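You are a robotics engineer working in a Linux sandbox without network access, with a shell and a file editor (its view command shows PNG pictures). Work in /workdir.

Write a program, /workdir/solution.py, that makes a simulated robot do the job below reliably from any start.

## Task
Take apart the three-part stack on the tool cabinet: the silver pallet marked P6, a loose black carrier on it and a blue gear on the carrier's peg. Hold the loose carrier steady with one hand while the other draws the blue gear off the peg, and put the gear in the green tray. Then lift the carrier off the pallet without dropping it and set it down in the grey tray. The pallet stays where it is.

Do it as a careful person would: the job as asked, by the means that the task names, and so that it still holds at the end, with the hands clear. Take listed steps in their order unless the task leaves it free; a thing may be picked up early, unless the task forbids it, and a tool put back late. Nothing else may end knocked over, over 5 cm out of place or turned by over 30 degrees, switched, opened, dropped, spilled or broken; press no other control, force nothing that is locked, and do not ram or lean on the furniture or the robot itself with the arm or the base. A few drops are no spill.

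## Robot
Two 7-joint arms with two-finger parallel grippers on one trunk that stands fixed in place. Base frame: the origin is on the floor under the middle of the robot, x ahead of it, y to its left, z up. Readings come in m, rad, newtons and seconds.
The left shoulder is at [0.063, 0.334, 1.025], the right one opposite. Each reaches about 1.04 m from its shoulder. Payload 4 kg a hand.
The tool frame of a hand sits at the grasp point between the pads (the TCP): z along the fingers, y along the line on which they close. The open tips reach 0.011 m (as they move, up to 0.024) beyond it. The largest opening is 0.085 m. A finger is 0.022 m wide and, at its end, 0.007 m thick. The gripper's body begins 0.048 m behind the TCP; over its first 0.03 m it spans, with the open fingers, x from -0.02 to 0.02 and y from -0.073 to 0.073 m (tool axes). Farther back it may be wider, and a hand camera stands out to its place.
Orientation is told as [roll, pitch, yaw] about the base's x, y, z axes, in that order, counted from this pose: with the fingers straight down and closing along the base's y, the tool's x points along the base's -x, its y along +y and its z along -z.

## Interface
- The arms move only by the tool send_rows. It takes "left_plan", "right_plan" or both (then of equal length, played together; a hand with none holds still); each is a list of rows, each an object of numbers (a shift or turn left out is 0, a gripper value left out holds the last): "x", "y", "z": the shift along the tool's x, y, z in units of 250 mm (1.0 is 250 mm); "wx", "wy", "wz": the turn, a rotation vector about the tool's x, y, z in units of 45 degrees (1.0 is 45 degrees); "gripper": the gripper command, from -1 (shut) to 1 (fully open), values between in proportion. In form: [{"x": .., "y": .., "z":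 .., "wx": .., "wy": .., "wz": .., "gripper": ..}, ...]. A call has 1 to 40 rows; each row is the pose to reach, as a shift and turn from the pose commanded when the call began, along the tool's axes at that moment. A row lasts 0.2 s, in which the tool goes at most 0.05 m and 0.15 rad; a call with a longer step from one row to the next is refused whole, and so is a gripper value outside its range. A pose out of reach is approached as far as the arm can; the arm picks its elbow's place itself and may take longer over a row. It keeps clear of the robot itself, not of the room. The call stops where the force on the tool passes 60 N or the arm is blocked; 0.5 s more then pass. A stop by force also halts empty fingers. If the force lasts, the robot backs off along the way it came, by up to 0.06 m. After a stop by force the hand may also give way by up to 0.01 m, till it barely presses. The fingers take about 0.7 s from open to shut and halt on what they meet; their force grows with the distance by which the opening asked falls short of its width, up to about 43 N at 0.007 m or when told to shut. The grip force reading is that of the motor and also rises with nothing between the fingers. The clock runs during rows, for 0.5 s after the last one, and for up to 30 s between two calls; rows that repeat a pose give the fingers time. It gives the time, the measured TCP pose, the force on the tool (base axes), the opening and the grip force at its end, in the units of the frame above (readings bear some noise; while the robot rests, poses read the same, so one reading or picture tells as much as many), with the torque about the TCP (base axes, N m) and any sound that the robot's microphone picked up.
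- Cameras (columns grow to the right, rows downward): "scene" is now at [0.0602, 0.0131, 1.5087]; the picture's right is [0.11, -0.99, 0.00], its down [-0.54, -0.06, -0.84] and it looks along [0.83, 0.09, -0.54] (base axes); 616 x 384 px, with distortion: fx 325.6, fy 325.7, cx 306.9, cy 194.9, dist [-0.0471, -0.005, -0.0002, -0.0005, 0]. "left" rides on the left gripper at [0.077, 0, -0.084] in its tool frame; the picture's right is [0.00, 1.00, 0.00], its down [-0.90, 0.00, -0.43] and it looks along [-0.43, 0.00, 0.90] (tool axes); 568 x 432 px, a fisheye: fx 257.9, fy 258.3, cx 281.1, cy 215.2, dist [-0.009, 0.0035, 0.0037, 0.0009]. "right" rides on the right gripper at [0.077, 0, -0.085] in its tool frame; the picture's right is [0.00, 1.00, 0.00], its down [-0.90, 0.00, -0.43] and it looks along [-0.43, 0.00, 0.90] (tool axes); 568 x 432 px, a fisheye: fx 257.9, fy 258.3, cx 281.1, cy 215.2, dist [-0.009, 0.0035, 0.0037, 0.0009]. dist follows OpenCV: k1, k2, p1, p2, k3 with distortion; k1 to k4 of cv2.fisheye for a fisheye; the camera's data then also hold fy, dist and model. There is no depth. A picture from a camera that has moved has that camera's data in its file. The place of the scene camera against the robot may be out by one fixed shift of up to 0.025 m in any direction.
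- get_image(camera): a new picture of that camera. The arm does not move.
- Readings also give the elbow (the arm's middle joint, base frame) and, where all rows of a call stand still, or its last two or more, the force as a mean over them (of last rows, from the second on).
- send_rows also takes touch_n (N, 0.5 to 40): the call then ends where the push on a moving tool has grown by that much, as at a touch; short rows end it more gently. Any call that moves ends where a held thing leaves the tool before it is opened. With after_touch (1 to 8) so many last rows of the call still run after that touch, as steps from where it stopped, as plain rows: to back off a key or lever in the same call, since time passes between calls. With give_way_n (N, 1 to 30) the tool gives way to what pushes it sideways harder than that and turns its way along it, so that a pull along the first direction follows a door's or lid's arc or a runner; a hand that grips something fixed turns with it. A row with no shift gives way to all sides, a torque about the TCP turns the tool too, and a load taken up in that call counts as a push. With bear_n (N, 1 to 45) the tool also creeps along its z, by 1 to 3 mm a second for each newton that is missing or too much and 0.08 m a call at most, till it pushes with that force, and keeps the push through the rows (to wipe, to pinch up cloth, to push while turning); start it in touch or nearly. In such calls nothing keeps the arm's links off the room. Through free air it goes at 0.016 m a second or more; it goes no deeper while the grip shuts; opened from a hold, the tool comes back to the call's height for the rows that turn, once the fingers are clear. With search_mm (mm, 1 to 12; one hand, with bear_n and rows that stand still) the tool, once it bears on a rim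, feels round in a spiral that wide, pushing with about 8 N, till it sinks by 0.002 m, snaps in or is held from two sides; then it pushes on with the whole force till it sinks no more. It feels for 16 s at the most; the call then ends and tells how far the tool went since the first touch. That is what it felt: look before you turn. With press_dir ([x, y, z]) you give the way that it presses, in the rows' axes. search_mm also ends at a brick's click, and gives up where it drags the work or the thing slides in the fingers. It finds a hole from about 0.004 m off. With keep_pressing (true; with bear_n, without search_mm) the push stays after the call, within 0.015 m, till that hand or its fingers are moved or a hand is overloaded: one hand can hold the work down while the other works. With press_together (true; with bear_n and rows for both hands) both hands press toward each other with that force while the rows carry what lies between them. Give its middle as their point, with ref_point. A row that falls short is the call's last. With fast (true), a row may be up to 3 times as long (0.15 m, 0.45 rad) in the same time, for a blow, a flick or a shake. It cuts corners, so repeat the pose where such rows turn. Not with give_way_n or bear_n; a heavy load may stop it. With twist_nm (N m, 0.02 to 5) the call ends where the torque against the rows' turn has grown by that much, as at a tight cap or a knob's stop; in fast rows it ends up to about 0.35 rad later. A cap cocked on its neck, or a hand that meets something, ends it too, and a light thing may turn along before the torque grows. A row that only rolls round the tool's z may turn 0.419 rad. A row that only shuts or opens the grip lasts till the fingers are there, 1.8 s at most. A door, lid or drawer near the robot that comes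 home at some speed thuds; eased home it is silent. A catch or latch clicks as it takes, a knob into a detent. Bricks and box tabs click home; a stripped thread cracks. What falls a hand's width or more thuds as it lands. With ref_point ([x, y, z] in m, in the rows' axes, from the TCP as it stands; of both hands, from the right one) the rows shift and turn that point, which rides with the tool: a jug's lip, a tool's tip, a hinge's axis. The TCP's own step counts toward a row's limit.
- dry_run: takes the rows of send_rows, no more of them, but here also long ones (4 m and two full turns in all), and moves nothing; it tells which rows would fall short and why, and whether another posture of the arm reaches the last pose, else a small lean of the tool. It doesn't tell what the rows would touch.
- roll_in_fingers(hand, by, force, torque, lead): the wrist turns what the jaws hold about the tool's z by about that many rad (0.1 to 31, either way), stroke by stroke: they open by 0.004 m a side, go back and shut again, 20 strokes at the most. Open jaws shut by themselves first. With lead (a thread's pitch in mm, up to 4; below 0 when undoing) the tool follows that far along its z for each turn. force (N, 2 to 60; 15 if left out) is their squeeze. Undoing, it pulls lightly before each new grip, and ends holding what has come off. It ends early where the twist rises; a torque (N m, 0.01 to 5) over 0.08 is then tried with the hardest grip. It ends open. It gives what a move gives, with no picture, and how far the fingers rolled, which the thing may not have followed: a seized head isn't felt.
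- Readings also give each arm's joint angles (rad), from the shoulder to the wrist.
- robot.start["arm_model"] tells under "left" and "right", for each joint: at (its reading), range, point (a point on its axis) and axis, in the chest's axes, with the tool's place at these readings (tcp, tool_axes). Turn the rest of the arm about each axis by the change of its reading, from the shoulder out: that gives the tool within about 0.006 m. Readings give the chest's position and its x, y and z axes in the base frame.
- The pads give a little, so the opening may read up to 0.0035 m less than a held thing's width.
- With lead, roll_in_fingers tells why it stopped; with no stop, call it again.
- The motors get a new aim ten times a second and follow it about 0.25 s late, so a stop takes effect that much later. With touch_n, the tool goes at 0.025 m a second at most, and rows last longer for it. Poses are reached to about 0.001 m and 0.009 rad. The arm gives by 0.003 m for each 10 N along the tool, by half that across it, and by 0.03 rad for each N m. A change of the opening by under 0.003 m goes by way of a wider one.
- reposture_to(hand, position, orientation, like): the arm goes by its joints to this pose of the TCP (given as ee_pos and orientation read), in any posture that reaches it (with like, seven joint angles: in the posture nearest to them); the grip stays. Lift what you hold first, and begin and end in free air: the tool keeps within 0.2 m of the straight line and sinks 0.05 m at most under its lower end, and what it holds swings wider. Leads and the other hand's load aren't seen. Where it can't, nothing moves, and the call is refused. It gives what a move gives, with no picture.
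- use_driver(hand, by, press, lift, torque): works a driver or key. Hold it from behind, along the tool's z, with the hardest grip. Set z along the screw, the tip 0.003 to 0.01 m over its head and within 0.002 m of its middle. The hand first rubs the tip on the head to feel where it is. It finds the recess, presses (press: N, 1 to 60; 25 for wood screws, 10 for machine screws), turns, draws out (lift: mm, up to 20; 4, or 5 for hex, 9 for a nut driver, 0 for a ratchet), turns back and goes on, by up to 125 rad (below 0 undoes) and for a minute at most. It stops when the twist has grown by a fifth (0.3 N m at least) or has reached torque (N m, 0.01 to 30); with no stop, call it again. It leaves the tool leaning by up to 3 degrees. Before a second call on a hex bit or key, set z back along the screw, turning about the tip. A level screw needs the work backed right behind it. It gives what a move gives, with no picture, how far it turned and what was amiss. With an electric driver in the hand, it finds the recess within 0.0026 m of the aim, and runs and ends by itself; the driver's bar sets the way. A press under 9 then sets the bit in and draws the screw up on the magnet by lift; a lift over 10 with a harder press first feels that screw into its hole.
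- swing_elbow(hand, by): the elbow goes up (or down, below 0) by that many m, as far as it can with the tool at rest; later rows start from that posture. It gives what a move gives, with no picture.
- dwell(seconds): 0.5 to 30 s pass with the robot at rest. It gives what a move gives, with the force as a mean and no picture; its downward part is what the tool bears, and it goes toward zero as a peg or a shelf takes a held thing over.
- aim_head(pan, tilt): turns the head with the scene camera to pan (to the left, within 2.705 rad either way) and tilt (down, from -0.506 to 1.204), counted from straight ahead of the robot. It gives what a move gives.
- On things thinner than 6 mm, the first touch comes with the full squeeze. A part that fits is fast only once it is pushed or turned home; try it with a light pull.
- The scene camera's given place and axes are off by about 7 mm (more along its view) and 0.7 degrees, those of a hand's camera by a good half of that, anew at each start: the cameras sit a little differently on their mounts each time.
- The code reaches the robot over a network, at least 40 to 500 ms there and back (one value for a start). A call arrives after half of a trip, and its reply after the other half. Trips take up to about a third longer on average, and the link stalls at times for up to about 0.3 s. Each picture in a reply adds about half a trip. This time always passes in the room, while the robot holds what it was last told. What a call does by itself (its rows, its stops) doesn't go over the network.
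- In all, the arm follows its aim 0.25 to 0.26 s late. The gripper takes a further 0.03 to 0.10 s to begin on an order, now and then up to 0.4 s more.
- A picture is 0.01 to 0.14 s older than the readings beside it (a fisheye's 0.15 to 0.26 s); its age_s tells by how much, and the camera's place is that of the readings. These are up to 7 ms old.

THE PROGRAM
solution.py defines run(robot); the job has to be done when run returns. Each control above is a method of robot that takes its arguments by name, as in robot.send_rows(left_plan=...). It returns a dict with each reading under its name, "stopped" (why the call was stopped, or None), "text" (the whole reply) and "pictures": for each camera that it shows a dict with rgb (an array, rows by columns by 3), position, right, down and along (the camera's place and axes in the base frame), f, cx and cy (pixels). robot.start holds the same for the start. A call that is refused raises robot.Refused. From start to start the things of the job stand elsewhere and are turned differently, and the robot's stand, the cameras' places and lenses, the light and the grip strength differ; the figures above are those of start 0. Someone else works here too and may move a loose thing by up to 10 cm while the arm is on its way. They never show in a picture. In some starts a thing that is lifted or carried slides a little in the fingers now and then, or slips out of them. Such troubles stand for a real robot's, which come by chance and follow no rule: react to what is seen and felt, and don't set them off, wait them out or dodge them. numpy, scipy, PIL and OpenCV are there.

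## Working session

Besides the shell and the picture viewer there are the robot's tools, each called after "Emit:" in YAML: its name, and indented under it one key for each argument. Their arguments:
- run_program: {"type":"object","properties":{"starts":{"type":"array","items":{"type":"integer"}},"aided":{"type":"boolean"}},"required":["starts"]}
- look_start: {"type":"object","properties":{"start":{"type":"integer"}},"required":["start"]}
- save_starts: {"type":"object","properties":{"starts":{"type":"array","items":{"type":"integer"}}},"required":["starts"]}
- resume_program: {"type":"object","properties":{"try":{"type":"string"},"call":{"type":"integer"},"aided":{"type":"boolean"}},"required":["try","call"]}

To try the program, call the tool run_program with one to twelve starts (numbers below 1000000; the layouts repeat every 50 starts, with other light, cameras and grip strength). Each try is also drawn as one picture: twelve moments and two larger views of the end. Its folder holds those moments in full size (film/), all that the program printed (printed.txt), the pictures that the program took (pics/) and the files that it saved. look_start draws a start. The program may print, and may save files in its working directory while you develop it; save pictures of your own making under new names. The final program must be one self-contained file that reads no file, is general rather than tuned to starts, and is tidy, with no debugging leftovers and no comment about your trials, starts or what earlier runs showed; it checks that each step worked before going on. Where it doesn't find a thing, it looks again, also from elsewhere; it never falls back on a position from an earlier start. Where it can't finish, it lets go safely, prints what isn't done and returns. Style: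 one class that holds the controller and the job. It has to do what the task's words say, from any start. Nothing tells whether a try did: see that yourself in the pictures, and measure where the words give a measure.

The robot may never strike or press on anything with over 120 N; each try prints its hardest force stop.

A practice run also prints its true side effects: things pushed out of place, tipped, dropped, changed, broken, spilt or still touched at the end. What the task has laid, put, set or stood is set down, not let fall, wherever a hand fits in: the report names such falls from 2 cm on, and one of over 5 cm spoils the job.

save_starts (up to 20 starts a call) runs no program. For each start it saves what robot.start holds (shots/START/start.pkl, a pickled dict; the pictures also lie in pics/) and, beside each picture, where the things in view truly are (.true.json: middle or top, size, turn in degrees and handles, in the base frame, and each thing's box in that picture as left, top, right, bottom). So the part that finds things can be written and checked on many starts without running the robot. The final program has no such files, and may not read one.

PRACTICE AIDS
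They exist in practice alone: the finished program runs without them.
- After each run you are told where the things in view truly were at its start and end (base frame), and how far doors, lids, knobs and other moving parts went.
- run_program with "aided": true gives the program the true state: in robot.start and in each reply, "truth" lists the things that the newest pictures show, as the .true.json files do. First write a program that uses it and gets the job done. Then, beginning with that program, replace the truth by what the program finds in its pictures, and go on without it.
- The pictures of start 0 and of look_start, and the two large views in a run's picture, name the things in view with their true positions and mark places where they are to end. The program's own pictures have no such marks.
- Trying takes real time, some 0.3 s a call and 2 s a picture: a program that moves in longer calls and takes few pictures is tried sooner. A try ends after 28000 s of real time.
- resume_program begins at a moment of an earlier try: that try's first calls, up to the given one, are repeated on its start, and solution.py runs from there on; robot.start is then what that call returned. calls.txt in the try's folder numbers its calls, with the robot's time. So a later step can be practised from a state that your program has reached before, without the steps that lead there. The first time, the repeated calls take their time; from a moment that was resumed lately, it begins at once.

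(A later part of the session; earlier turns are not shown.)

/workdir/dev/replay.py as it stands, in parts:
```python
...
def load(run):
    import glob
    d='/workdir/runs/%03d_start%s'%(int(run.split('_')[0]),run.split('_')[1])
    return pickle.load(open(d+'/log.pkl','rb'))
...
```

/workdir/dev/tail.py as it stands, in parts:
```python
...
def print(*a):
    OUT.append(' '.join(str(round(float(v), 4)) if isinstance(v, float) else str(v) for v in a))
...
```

```bash
cd /workdir && cat dev/tail.py dev/replay.py && ls && ls runs tries 2>/dev/null
```

```text
import pickle, time, traceback
class Rec:
    def __init__(self, robot):
        self.r, self.start, self.Refused, self.log = robot, robot.start, robot.Refused, [('start', {}, robot.start)]
    def __getattr__(self, name):
        def f(**kw):
            try:
                rep = getattr(self.r, name)(**kw)
            except self.Refused as e:
                self.log.append((name, kw, str(e))); OUT.append(f'REFUSED {name} {e}'); raise
            self.log.append((name, kw, rep))
            odd = [l for l in rep['text'].split('\n') if not l.startswith(('clock', 'left_', 'right_', 'chest', 'head pan', 'left joints allow', 'right joints allow', 'truth'))]
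            if odd and name != 'get_image': OUT.append(f'  [{len(self.log)-1} {rep["clock"]}] {name} {" | ".join(odd)[:260]}')
            return rep
        return f
OUT = []
_print = print
def print(*a):
    OUT.append(' '.join(str(round(float(v), 4)) if isinstance(v, float) else str(v) for v in a))
def trace(self, view, name, moved, r):
    if r.support > 0.5 or not moved: OUT.append(f'  [{len(self.robot.log)-1}] {view.camera} {name} moved {moved} sup {r.support:.2f} sur {r.surprise:.1f} at {np.round(r.state[self.SLOT[name]] * [1000, 1000, 1 / DEG], 1).tolist()} top {r.state[0]*1000:.1f}')
StackJob.trace = trace
EV = []
_locate, _snap = StackJob.locate, StackJob.snap
def snap(self, camera):
    view = _snap(self, camera)
    EV.append(('snap', len(self.robot.log) - 1, camera, dict(self.held), self.state.copy()))
    return view
def locate(self, view, name):
    EV.append(('locate', name, self.gear_on_peg, self.carrier_rest))
    ok = _locate(self, view, name)
    if not ok: OUT.append(f'  [{len(self.robot.log)-1}] NOT SEEN {view.camera} {name}')
    return ok
StackJob.locate, StackJob.snap = locate, snap
_run = run
def run(robot):
    rec = Rec(robot)
    try:
        _run(rec)
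    except Exception:
        OUT.append(traceback.format_exc()); _print(traceback.format_exc()[-300:])
    pickle.dump((rec.log, EV), open('log.pkl', 'wb'))
    open('out.txt', 'w').write('\n'.join(OUT) + '\n')
import sys,pickle,time; sys.path.insert(0,'/workdir/dev')
from job import *
np.set_printoptions(suppress=True,precision=1,linewidth=160)
def load(run):
    import glob
    d='/workdir/runs/%03d_start%s'%(int(run.split('_')[0]),run.split('_')[1])
    return pickle.load(open(d+'/log.pkl','rb'))
class Mock:
    def __init__(s,log): s.log=log; s.start=log[0][2]; s.i=0
    def dwell(s,**k): return {}
    def get_image(s,camera):
        r={}
        for n,k,rep in s.log[:s.i+1]:
            if isinstance(rep,dict): r.update(rep)
        return r
def truths(log,upto=None):
    T={}
    for n,k,rep in log[:upto]:
        if isinstance(rep,dict):
            for t in rep.get('truth',[]):
                key={'gear carrier':'carrier','12-tooth trial gear':'gear','conveyor pallet':'pallet','good tray':'green','passed-parts tray':'green','regrind tray':'grey'}.get(t['name'])
                if key: T[key]=t
    return T
def draw(j,v,names,k=1.4):
    im=v.picture['rgb'].copy(); im[v.hidden]=im[v.hidden]*0.7+np.array([60,0,0])
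    im=cv2.resize(im,None,fx=k,fy=k,interpolation=cv2.INTER_CUBIC)
    for n in names:
        o=j.outline(n); m=j.match(v,n,o,j.state,2); u=j.project(v,j.edge_points(v,n,o,j.state)[0])
        r=((u-m.edges)*m.across).sum(1)+j.state[j.SLOT[v.camera]][6]
        for q,vis,g,e in zip(u,m.visible,m.good,r):
            cv2.circle(im,tuple(int((a+.5)*k) for a in q),2,(90,90,255) if not vis else (255,0,0) if not g else (0,220,0) if abs(e)<1 else (255,160,0),-1)
    return im
def replay(run,show=(),verbose=False,hook=None):
    log,ev=load(run); r=Mock(log); j=StackJob(r); ims=[]; v=None; res=[]
    j.trace=lambda view,name,moved,f: (res.append((r.i,view.camera,name,moved,f.support,f.surprise)),verbose and print(r.i,view.camera,name,moved,round(f.support,2),round(f.surprise,1),f.state[j.SLOT[name]]*[1e3,1e3,1/DEG],round(f.state[0]*1e3,1)))
    for e in ev+[('snap',None)]:
        if e[0]=='snap':
            if v is not None and hook: hook(j,v,r.i,log)
            if v is not None and r.i in show:
                im=draw(j,v,['pallet','carrier','green','grey']); cv2.putText(im,f'{run}:{r.i}',(5,25),0,0.8,(255,255,0),2); ims.append(im)
            if e[1] is None: break
            r.i=e[1]; j.held=e[3]; v=j.snap(e[2])
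        else:
            j.gear_on_peg,j.carrier_rest=e[2:4]; ok=j.locate(v,e[1])
            if not ok: print('NOT SEEN',run,r.i,v.camera,e[1])
    return j,ims,res,log
def sheet(ims,n=2):
    h=max(i.shape[0] for i in ims); w=max(i.shape[1] for i in ims)
    ims=[np.pad(i,((0,h-i.shape[0]),(0,w-i.shape[1]),(0,0))) for i in ims]
    while len(ims)%n: ims.append(np.zeros_like(ims[0]))
    cv2.imwrite('/tmp/m.png',np.vstack([np.hstack(ims[i:i+n]) for i in range(0,len(ims),n)])[...,::-1])
if __name__=='__main__':
    ims=[]
    for a in sys.argv[1:]:
        run,idx=a.split(':'); ims+=replay(run,[int(i) for i in idx.split(',')])[1]
    sheet(ims)
dev
pics
runs
shots
solution.py
start0
runs:
003_start0
004_start0
005_start0
006_start0
007_start0
008_start0
008_start2
008_start21
008_start22
008_start27
008_start4
```

```bash
cd /workdir && sed -n 295,362p dev/job.py
```

```text
    def outline(self, name):
        """Points on a thing's outline, the way from bright to dark at each, and its height."""
        corners, margin, gap, sign, height = {
            'pallet': (self.box(*self.PALLET_HALF), 0.006, 0.009, 1, self.PALLET_TOP),
            'carrier': (self.carrier_corners(), 0.003, 0.006, -1, self.carrier_rest + self.PLATE_THICK),
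        }.get(name, (self.box(*self.TRAY_HALF), 0.018, 0.009, 1, self.TRAY_RIM))
        corners, points, normals = np.pad(corners, ((0, 0), (0, 1))), [], []
        for a, b in zip(corners, np.roll(corners, -1, 0)):
            length = np.linalg.norm(b - a)
            way = (b - a) / length
            for along in np.linspace(margin, length - margin, int((length - 2 * margin) / gap) + 2):
                points.append(a + along * way)
                normals.append(sign * np.cross(way, UP))
        return np.array(points), np.array(normals), height

    def edge_points(self, view, name, outline, state):
        points, normals, height = outline
        middle, axes = self.place(name, height, state)
        points, normals = points @ axes.T + middle, normals @ axes.T
        if name == 'carrier':
            facing = np.sum((view.picture['position'] - points) * normals, 1) < 0
            points = points - np.outer(facing, self.PLATE_THICK * UP)
        return points, normals

    def match(self, view, name, outline, state, reach):
        """For each outline point the nearest fitting edge in the picture."""
        points, normals = self.edge_points(view, name, outline, state)
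        pixels = self.project(view, points, state)
        along = self.project(view, points + 0.001 * np.cross(normals, UP), state) - pixels
        across = along[:, ::-1] * [1, -1] / (np.linalg.norm(along, axis=1, keepdims=True) + 1e-9)
        across *= np.sign(np.sum((self.project(view, points + 0.001 * normals, state) - pixels) * across, 1))[:, None]
        hidden = view.hidden
        if self.gear_on_peg and name in ('pallet', 'carrier'):
            seat = self.place('carrier', self.PALLET_TOP + self.PLATE_THICK, state)[0]
            hidden = hidden | self.shadow(view, [self.cylinder(self.GEAR_RADIUS, 0, self.GEAR_HEIGHT) + seat], 2)
        visible = map_coordinates(hidden, pixels.T[::-1], order=0, cval=True) == 0
        steps = np.arange(-reach - 1.25, reach + 1.3, 0.25)
        samples = pixels[:, None] + steps[:, None] * across[:, None]
        profile = map_coordinates(view.grey, [samples[..., 1], samples[..., 0]], order=1, mode='nearest')
        drop, steps = profile[:, :-8] - profile[:, 8:], steps[4:-4]
        peak = (drop[:, 1:-1] >= drop[:, :-2]) & (drop[:, 1:-1] > drop[:, 2:]) & (drop[:, 1:-1] > 7)
        merit = peak * np.sqrt(np.abs(drop[:, 1:-1])) * np.exp(-0.5 * (steps[1:-1] / reach) ** 2)
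        edges = pixels + steps[1:-1][merit.argmax(1), None] * across
        return SimpleNamespace(edges=edges, across=across, visible=visible, good=visible & peak.any(1))

    def fit(self, view, names, start, prior, cov):
        """One filter step: the state that best joins the prior and the edges of the named things."""
        outlines = {name: self.outline(name) for name in names}
        active = np.r_[tuple(self.SLOT[key] for key in ('top', view.camera, 'shake', *names))]
        state, trust = start.copy(), np.linalg.inv(cov)

        def misses(trial):
            bloom = trial[self.SLOT[view.camera]][6]
            return np.concatenate([
                np.sum((self.project(view, self.edge_points(view, name, outlines[name], trial)[0], trial) - found.edges)
                       * found.across, 1)[found.good] + bloom for name, found in matches.items()])

        for reach in (4, 3, 2, 2) if view.camera == 'scene' else (10, 6, 4, 2, 2):
            matches = {name: self.match(view, name, outlines[name], state, reach) for name in names}
            for _ in range(2):
                miss = misses(state)
                slope = np.zeros((len(miss), len(state)))
                for index in active:
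                    nudged = state.copy()
                    nudged[index] += 1e-5
                    slope[:, index] = (misses(nudged) - miss) / 1e-5
                weight = 1 / (1 + (miss / (0.35 * reach)) ** 2) ** 2
                sure = trust + slope.T @ (weight[:, None] * slope)
```

```bash
cd /workdir && cat runs/008_start21/out.txt; ls runs/008_start21 runs/008_start21/film; cat runs/008_start0/out.txt
```

```text
  [6] scene pallet moved True sup 1.00 sur 1.2 at [830.8, 43.7, 0.2] top 958.9
  [6] scene green moved True sup 1.00 sur 0.2 at [930.3, 291.7, 3.8] top 958.9
  [6] scene green moved True sup 0.78 sur 0.3 at [931.9, 291.5, 0.9] top 958.9
  [6] scene grey moved True sup 1.00 sur 2.6 at [745.7, -156.7, -17.4] top 959.3
  [9] right pallet moved False sup 1.00 sur 1.5 at [826.9, 54.1, 0.2] top 956.1
  [9] right green moved False sup 1.00 sur 1.2 at [928.8, 301.7, 4.0] top 956.0
  [9] right grey moved False sup 0.00 sur 0.0 at [747.2, -150.3, -17.3] top 956.0
  [9] NOT SEEN right grey
  [12] right pallet moved False sup 1.00 sur 1.3 at [828.8, 51.8, 0.2] top 956.6
  [12] right green moved False sup 0.99 sur 4.5 at [930.9, 300.2, 4.2] top 956.9
  [12] right grey moved False sup 0.80 sur 1.6 at [753.3, -154.0, -17.2] top 956.8
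  [16] right pallet moved False sup 1.00 sur 0.7 at [828.1, 51.1, 0.1] top 957.8
  [19] right pallet moved False sup 0.97 sur 0.6 at [827.9, 51.0, 0.0] top 957.9
  [21 46.8] send_rows stopped in row 11 (right hand): the force on the tool changed by as much as was asked; the commanded pose now lies on the row's line, as far along as the tool got
tab touch 0.0064
tab width 0.032
  [26] left pallet moved False sup 1.00 sur 1.7 at [827.8, 51.0, 0.1] top 958.0
  [29] left pallet moved False sup 0.97 sur 0.7 at [827.8, 51.0, 0.0] top 958.1
gear pick 52.0 -0.0054 0.0
gear feel 0.0
gear width 0.067
  [37] left green moved False sup 0.36 sur 2.1 at [930.9, 300.3, 4.0] top 958.2
  [37] NOT SEEN left green
  [40] left green moved False sup 0.24 sur 0.9 at [931.2, 299.9, 3.9] top 958.1
  [40] NOT SEEN left green
drop green -0.0054 0.0
  [42 83.6] send_rows stopped in row 22 (left hand): the force on the tool changed by as much as was asked; the commanded pose now lies on the row's line, as far along as the tool got
floor 0.0148
  [46] left green moved False sup 0.20 sur 0.0 at [930.4, 299.5, 4.0] top 958.0
  [46] left green moved True sup 0.61 sur 0.1 at [1028.5, 345.8, -86.2] top 958.1
  [46] left green moved True sup 0.55 sur 0.0 at [1006.1, 231.8, 4.0] top 958.1
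  [46] NOT SEEN left green
  [54] right pallet moved False sup 1.00 sur 0.5 at [827.7, 51.0, 0.0] top 958.1
  [54] right grey moved False sup 0.75 sur 0.1 at [752.0, -154.6, -17.2] top 958.1
carrier pick 26.8071 42.0 0.0118 -4.0
  [57] right pallet moved False sup 0.99 sur 0.6 at [827.6, 51.0, 0.0] top 958.2
peg feel 0.0
peg width 0.0178
  [65] right grey moved False sup 0.85 sur 3.0 at [751.7, -153.8, -17.3] top 957.9
  [68] right grey moved False sup 0.85 sur 0.8 at [751.7, -153.6, -17.3] top 957.9
drop grey 0.0117 -4.0
floor 0.0
  [74] right grey moved False sup 0.84 sur 0.0 at [751.7, -153.6, -17.3] top 957.9
runs/008_start21:
calls.txt
film
film.png
log.pkl
out.txt
pics
printed.txt
solution.py

runs/008_start21/film:
00_0s.png
01_16s.png
02_24s.png
03_37s.png
04_48s.png
05_59s.png
06_79s.png
07_98s.png
08_116s.png
09_130s.png
10_150s.png
11_150s.png
  [6] scene pallet moved True sup 1.00 sur 0.6 at [719.2, -44.2, -0.3] top 960.0
  [6] scene green moved True sup 0.87 sur 1.7 at [748.1, 160.3, -72.6] top 959.8
  [6] scene green moved True sup 0.59 sur 0.0 at [720.3, 186.3, 16.8] top 959.9
  [6] scene grey moved True sup 1.00 sur 0.9 at [827.8, -233.1, -80.2] top 959.8
  [6] scene grey moved True sup 0.65 sur 0.6 at [828.5, -233.7, -76.1] top 959.8
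  [9] right pallet moved False sup 1.00 sur 1.2 at [713.9, -47.2, 0.3] top 961.0
  [9] right green moved False sup 0.98 sur 1.5 at [746.1, 159.9, -72.1] top 961.0
  [9] right grey moved False sup 0.89 sur 2.4 at [834.5, -235.6, -79.5] top 961.0
  [12] right pallet moved False sup 1.00 sur 0.8 at [715.5, -50.2, 0.3] top 961.2
  [12] right green moved False sup 1.00 sur 3.4 at [748.8, 157.4, -72.2] top 961.3
  [12] right grey moved False sup 0.93 sur 2.5 at [834.8, -238.9, -79.7] top 961.5
  [16] right pallet moved False sup 0.99 sur 1.4 at [717.8, -48.9, 0.0] top 958.7
  [19] right pallet moved False sup 0.71 sur 0.5 at [718.0, -48.9, 0.1] top 958.6
  [21 44.7] send_rows stopped in row 11 (right hand): the force on the tool changed by as much as was asked; the commanded pose now lies on the row's line, as far along as the tool got
tab touch 0.0059
tab width 0.0319
  [26] left pallet moved False sup 0.53 sur 13.1 at [718.6, -48.9, 0.1] top 958.2
  [26] NOT SEEN left pallet
  [29] left pallet moved False sup 0.99 sur 2.7 at [718.2, -49.0, 0.2] top 958.5
gear pick 26.0 0.0243 0.0
gear feel 0.0
gear width 0.0668
  [37] left green moved False sup 0.77 sur 3.8 at [752.6, 159.1, -72.5] top 958.5
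  [40] left green moved False sup 0.86 sur 0.3 at [752.6, 159.2, -72.5] top 958.5
drop green 0.0244 0.0
  [42 82.4] send_rows stopped in row 26 (left hand): the force on the tool changed by as much as was asked; the commanded pose now lies on the row's line, as far along as the tool got
floor 0.0069
  [46] left green moved False sup 0.83 sur 0.4 at [752.6, 159.2, -72.5] top 958.6
  [54] NOT SEEN right pallet
  [54] right grey moved False sup 0.93 sur 4.6 at [836.8, -237.8, -79.8] top 958.5
carrier pick 47.4748 30.0 0.0162 0.0
  [57] right pallet moved False sup 1.00 sur 1.6 at [718.0, -48.8, 0.0] top 958.7
peg feel 0.0
peg width 0.0181
  [65] right grey moved False sup 0.62 sur 3.9 at [838.0, -237.6, -79.7] top 958.3
  [68] right grey moved False sup 0.62 sur 1.2 at [838.2, -237.6, -79.7] top 958.3
drop grey 0.0162 0.0
  [70 138.1] send_rows stopped in row 27 (right hand): the force on the tool changed by as much as was asked; the commanded pose now lies on the row's line, as far along as the tool got
floor 0.0056
  [74] right grey moved False sup 0.58 sur 0.7 at [838.4, -237.7, -79.7] top 958.2
  [74] right grey moved True sup 0.66 sur 0.0 at [779.4, -346.5, 0.8] top 958.3
  [74] right grey moved True sup 0.69 sur 0.0 at [839.3, -240.6, -79.9] top 958.3
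  [74] NOT SEEN right grey
```

View /workdir/start0/pics/000_scene.png

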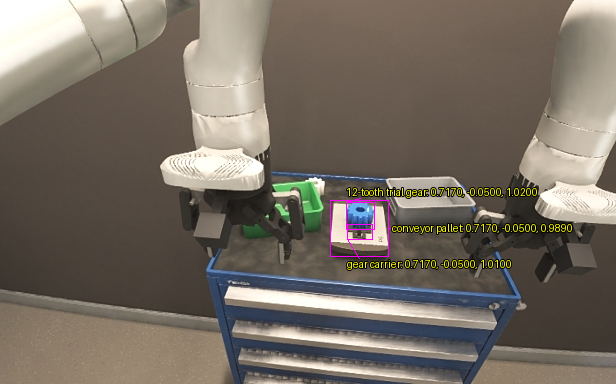

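```bash
cd /workdir && ls shots/0 shots/0/pics; python3 - <<'E'
import json,glob,numpy as np
for n in range(30):
    T={}
    for f in glob.glob(f'shots/{n}/pics/*.true.json'):
        d=json.load(open(f))
        if n==0 and 'scene' in f: print(d)
        for t in (d if isinstance(d,list) else d.get('things',d.get('truth',[]))):
            T[t['name']]=t
    print(n,{k[:8]:(np.round(v.get('middle',v.get('top')),3).tolist(),v.get('turn')) for k,v in T.items() if 'tray' in k or 'pallet' in k})
E
```

```text
shots/0:
pics
start.pkl

shots/0/pics:
000_left.json
000_left.png
000_left.true.json
000_right.json
000_right.png
000_right.true.json
000_scene.json
000_scene.png
000_scene.true.json
{'time_s': 0.0, 'things': [{'name': 'gear carrier', 'centre': [0.717, -0.05, 1.01], 'size': [0.126, 0.06, 0.025], 'yaw': 0.0, 'tilt': 0, 'foot_top_z': [0.997, 1.022], 'box': [347, 224, 372, 239]}, {'name': '12-tooth trial gear', 'centre': [0.717, -0.05, 1.02], 'size': [0.068, 0.068, 0.037], 'yaw': 0.0, 'tilt': 0, 'foot_top_z': [1.002, 1.039], 'box': [346, 202, 374, 229]}, {'name': 'conveyor pallet', 'centre': [0.717, -0.05, 0.989], 'size': [0.202, 0.135, 0.058], 'yaw': 0.0, 'tilt': 0, 'foot_top_z': [0.96, 1.018], 'box': [330, 200, 388, 256]}]}Traceback (most recent call last):
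  File "<stdin>", line 9, in <module>
    return _wrapfunc(a, 'round', decimals=decimals, out=out)
    return _wrapit(obj, method, *args, **kwds)
    result = getattr(arr, method)(*args, **kwds)
TypeError: unsupported operand type(s) for *: 'NoneType' and 'float'
```

View /workdir/runs/008_start21/film.png

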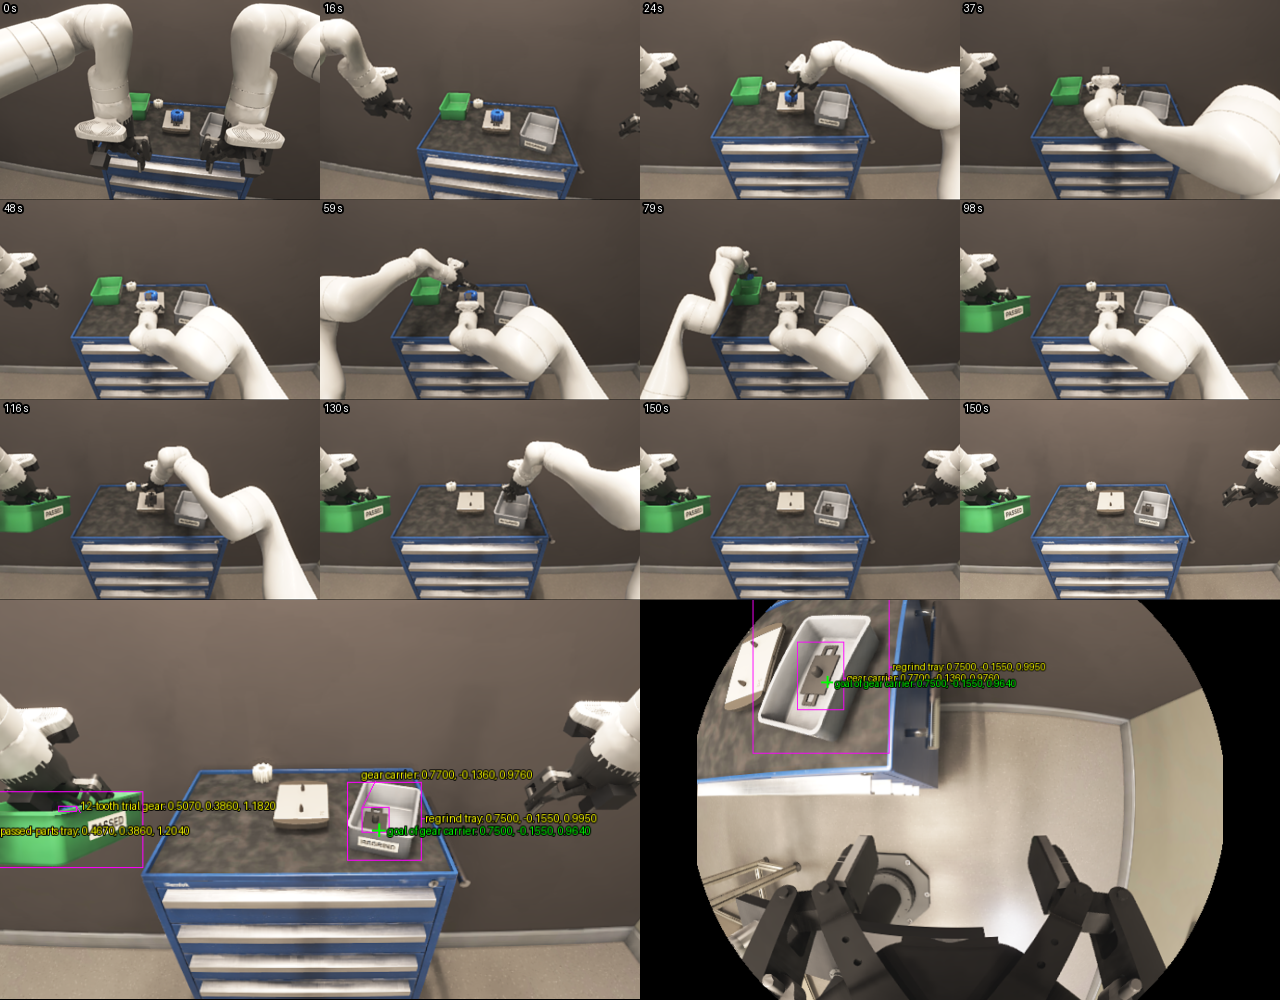

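```bash
cd /workdir && cat > dev/layouts.py <<'E'
import json,glob,numpy as np,pickle
def layout(n):
    T={}
    for f in glob.glob(f'/workdir/shots/{n}/pics/*.true.json'):
        for t in json.load(open(f))['things']:
            key={'gear carrier':'carrier','12-tooth trial gear':'gear','conveyor pallet':'pallet','good tray':'green','passed-parts tray':'green','regrind tray':'grey'}.get(t['name'],t['name'])
            T[key]=t
    return T
if __name__=='__main__':
    for n in range(30):
        T=layout(n); s=pickle.load(open(f'/workdir/shots/{n}/start.pkl','rb'))
        print(n,np.round(s['chest position'],3),{k:(np.round(v['centre'][:2],3).tolist(),v['yaw']) for k,v in T.items() if k not in('gear','carrier')})
E
python3 dev/layouts.py
```

```text
0 [-0.    -0.     1.025] {'pallet': ([0.717, -0.05], 0.0)}Traceback (most recent call last):
  File "/workdir/dev/layouts.py", line 12, in <module>
    print(n,np.round(s['chest position'],3),{k:(np.round(v['centre'][:2],3).tolist(),v['yaw']) for k,v in T.items() if k not in('gear','carrier')})
                                                         ~^^^^^^^^^^
KeyError: 'centre'
```

```bash
cd /workdir && python3 - <<'E'
import sys; sys.path.insert(0,'dev')
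from layouts import *
for n in (1,2,3): print(layout(n))
E
```

```text
{'carrier': {'name': 'gear carrier', 'centre': [0.8, -0.017, 1.01], 'size': [0.126, 0.06, 0.025], 'yaw': 0.0, 'tilt': 0, 'foot_top_z': [0.997, 1.022], 'box': [192, 361, 210, 372]}, 'gear': {'name': '12-tooth trial gear', 'centre': [0.8, -0.017, 1.02], 'size': [0.068, 0.068, 0.037], 'yaw': 0.0, 'tilt': 0, 'foot_top_z': [1.002, 1.039]}, 'green': {'name': 'good tray', 'top': [0.762, 0.19, 0.964], 'size': [0.192, 0.132], 'yaw': -129.0}, 'grey': {'name': 'regrind tray', 'top': [0.763, -0.209, 0.964], 'size': [0.132, 0.192], 'yaw': -118.0}}
{'carrier': {'name': 'gear carrier', 'centre': [0.817, 0.0, 1.01], 'size': [0.126, 0.06, 0.025], 'yaw': 0.0, 'tilt': 0, 'foot_top_z': [0.997, 1.022], 'box': [192, 371, 225, 394]}, 'gear': {'name': '12-tooth trial gear', 'centre': [0.817, 0.0, 1.02], 'size': [0.068, 0.068, 0.037], 'yaw': 0.0, 'tilt': 0, 'foot_top_z': [1.002, 1.039], 'box': [189, 378, 226, 405]}, 'grey': {'name': 'regrind tray', 'top': [0.912, -0.203, 0.964], 'size': [0.132, 0.192], 'yaw': 111.0}}
{'carrier': {'name': 'gear carrier', 'centre': [0.724, -0.05, 1.01], 'size': [0.126, 0.06, 0.025], 'yaw': 0.0, 'tilt': 0, 'foot_top_z': [0.997, 1.022], 'box': [182, 339, 222, 373]}, 'gear': {'name': '12-tooth trial gear', 'centre': [0.724, -0.05, 1.02], 'size': [0.068, 0.068, 0.037], 'yaw': 0.0, 'tilt': 0, 'foot_top_z': [1.002, 1.039], 'box': [178, 348, 222, 386]}, 'grey': {'name': 'regrind tray', 'top': [0.812, -0.268, 0.964], 'size': [0.132, 0.192], 'yaw': 60.0}, 'green': {'name': 'passed-parts tray', 'centre': [0.718, 0.163, 0.995], 'size': [0.2, 0.14, 0.07], 'yaw': -103.0, 'tilt': 0, 'foot_top_z': [0.96, 1.03], 'box': [251, 313, 387, 393]}, 'pallet': {'name': 'conveyor pallet', 'centre': [0.724, -0.05, 0.989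], 'size': [0.202, 0.135, 0.058], 'yaw': 0.0, 'tilt': 0, 'foot_top_z': [0.96, 1.018], 'box': [166, 316, 243, 384]}}
```

```bash
cd /workdir && cat > dev/layouts.py <<'E'
import json,glob,numpy as np,pickle
def layout(n):
    T={}
    for f in glob.glob(f'/workdir/shots/{n}/pics/*.true.json'):
        for t in json.load(open(f))['things']:
            key={'gear carrier':'carrier','12-tooth trial gear':'gear','conveyor pallet':'pallet','good tray':'green','passed-parts tray':'green','regrind tray':'grey'}.get(t['name'],t['name'])
            c=t.get('centre',t.get('top')); yaw=t['yaw']+(90 if t['size'][0]<t['size'][1] else 0)
            T[key]=(c[0],c[1],(yaw+90)%180-90)
    return T
if __name__=='__main__':
    for n in range(30):
        T=layout(n); s=pickle.load(open(f'/workdir/shots/{n}/start.pkl','rb'))
        print(n,np.round(s['chest position'],3),{k:T.get(k) for k in('carrier','green','grey')})
E
python3 dev/layouts.py
```

```text
0 [-0.    -0.     1.025] {'carrier': (0.717, -0.05, 0.0), 'green': None, 'grey': None}
1 [ 0.    -0.     1.025] {'carrier': (0.8, -0.017, 0.0), 'green': (0.762, 0.19, 51.0), 'grey': (0.763, -0.209, -28.0)}
2 [-0.     0.     1.025] {'carrier': (0.817, 0.0, 0.0), 'green': None, 'grey': (0.912, -0.203, 21.0)}
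3 [-0.    -0.     1.025] {'carrier': (0.724, -0.05, 0.0), 'green': (0.718, 0.163, 77.0), 'grey': (0.812, -0.268, -30.0)}
4 [-0.    -0.     1.025] {'carrier': (0.822, -0.05, 0.0), 'green': (0.823, 0.142, 3.0), 'grey': None}
5 [-0.    -0.     1.025] {'carrier': (0.8, 0.025, 0.0), 'green': (0.708, 0.218, 81.0), 'grey': None}
6 [ 0.    -0.     1.025] {'carrier': (0.75, 0.022, 0.0), 'green': (0.649, 0.283, -3.0), 'grey': (0.715, -0.182, -11.0)}
7 [-0.    -0.     1.025] {'carrier': (0.727, 0.0, 0.0), 'green': (0.712, 0.22, 83.0), 'grey': None}
8 [0.    0.    1.025] {'carrier': (0.79, -0.05, 0.0), 'green': None, 'grey': None}
9 [-0.    -0.     1.025] {'carrier': (0.762, 0.05, 0.0), 'green': None, 'grey': (0.717, -0.138, 9.0)}
10 [-0.     0.     1.025] {'carrier': (0.735, 0.05, 0.0), 'green': None, 'grey': (0.803, -0.149, -40.0)}
11 [0.    0.    1.025] {'carrier': (0.724, -0.05, 0.0), 'green': (0.735, 0.202, -3.0), 'grey': (0.75, -0.256, 8.0)}
12 [-0.    -0.     1.025] {'carrier': (0.781, 0.05, 0.0), 'green': (0.793, 0.253, 5.0), 'grey': None}
13 [-0.    -0.     1.025] {'carrier': (0.736, 0.05, 0.0), 'green': (0.706, 0.28, 0.0), 'grey': (0.687, -0.155, 86.0)}
14 [ 0.    -0.     1.025] {'carrier': (0.765, 0.0, 0.0), 'green': (0.75, 0.206, 11.0), 'grey': (0.817, -0.164, -3.0)}
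15 [ 0.    -0.     1.025] {'carrier': (0.765, 0.0, 0.0), 'green': (0.739, 0.206, -23.0), 'grey': None}
16 [-0.     0.     1.025] {'carrier': (0.744, 0.0, 0.0), 'green': (0.727, 0.213, 85.0), 'grey': None}
17 [ 0.    -0.     1.025] {'carrier': (0.8, -0.018, 0.0), 'green': None, 'grey': (0.748, -0.244, 28.0)}
18 [-0.    -0.     1.025] {'carrier': (0.725, -0.05, 0.0), 'green': (0.822, 0.205, 3.0), 'grey': None}
19 [-0.    -0.     1.025] {'carrier': (0.733, -0.05, 0.0), 'green': (0.725, 0.147, -22.0), 'grey': (0.811, -0.272, -26.0)}
20 [-0.     0.     1.025] {'carrier': (0.818, -0.05, 0.0), 'green': None, 'grey': None}
21 [0.    0.    1.025] {'carrier': (0.828, 0.05, 0.0), 'green': None, 'grey': (0.75, -0.155, -17.0)}
22 [ 0.    -0.     1.025] {'carrier': (0.85, 0.08, 0.0), 'green': (0.807, 0.277, 6.0), 'grey': (0.839, -0.088, -3.0)}
23 [0.    0.    1.025] {'carrier': (0.729, 0.0, 0.0), 'green': (0.729, 0.203, 20.0), 'grey': (0.724, -0.204, 50.0)}
24 [0.    0.    1.025] {'carrier': (0.8, -0.022, 0.0), 'green': None, 'grey': None}
25 [ 0.    -0.     1.025] {'carrier': (0.785, -0.05, 0.0), 'green': None, 'grey': None}
26 [-0.    -0.     1.025] {'carrier': (0.8, -0.028, 0.0), 'green': (0.727, 0.183, -18.0), 'grey': (0.77, -0.258, 0.0)}
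27 [ 0.    -0.     1.025] {'carrier': (0.777, 0.05, 0.0), 'green': (0.706, 0.232, -13.0), 'grey': (0.66, -0.131, 7.0)}
28 [-0.     0.     1.025] {'carrier': (0.8, 0.033, 0.0), 'green': (0.749, 0.216, -2.0), 'grey': (0.674, -0.208, -86.0)}
29 [ 0.    -0.     1.025] {'carrier': (0.721, -0.05, 0.0), 'green': (0.748, 0.109, -2.0), 'grey': None}
```

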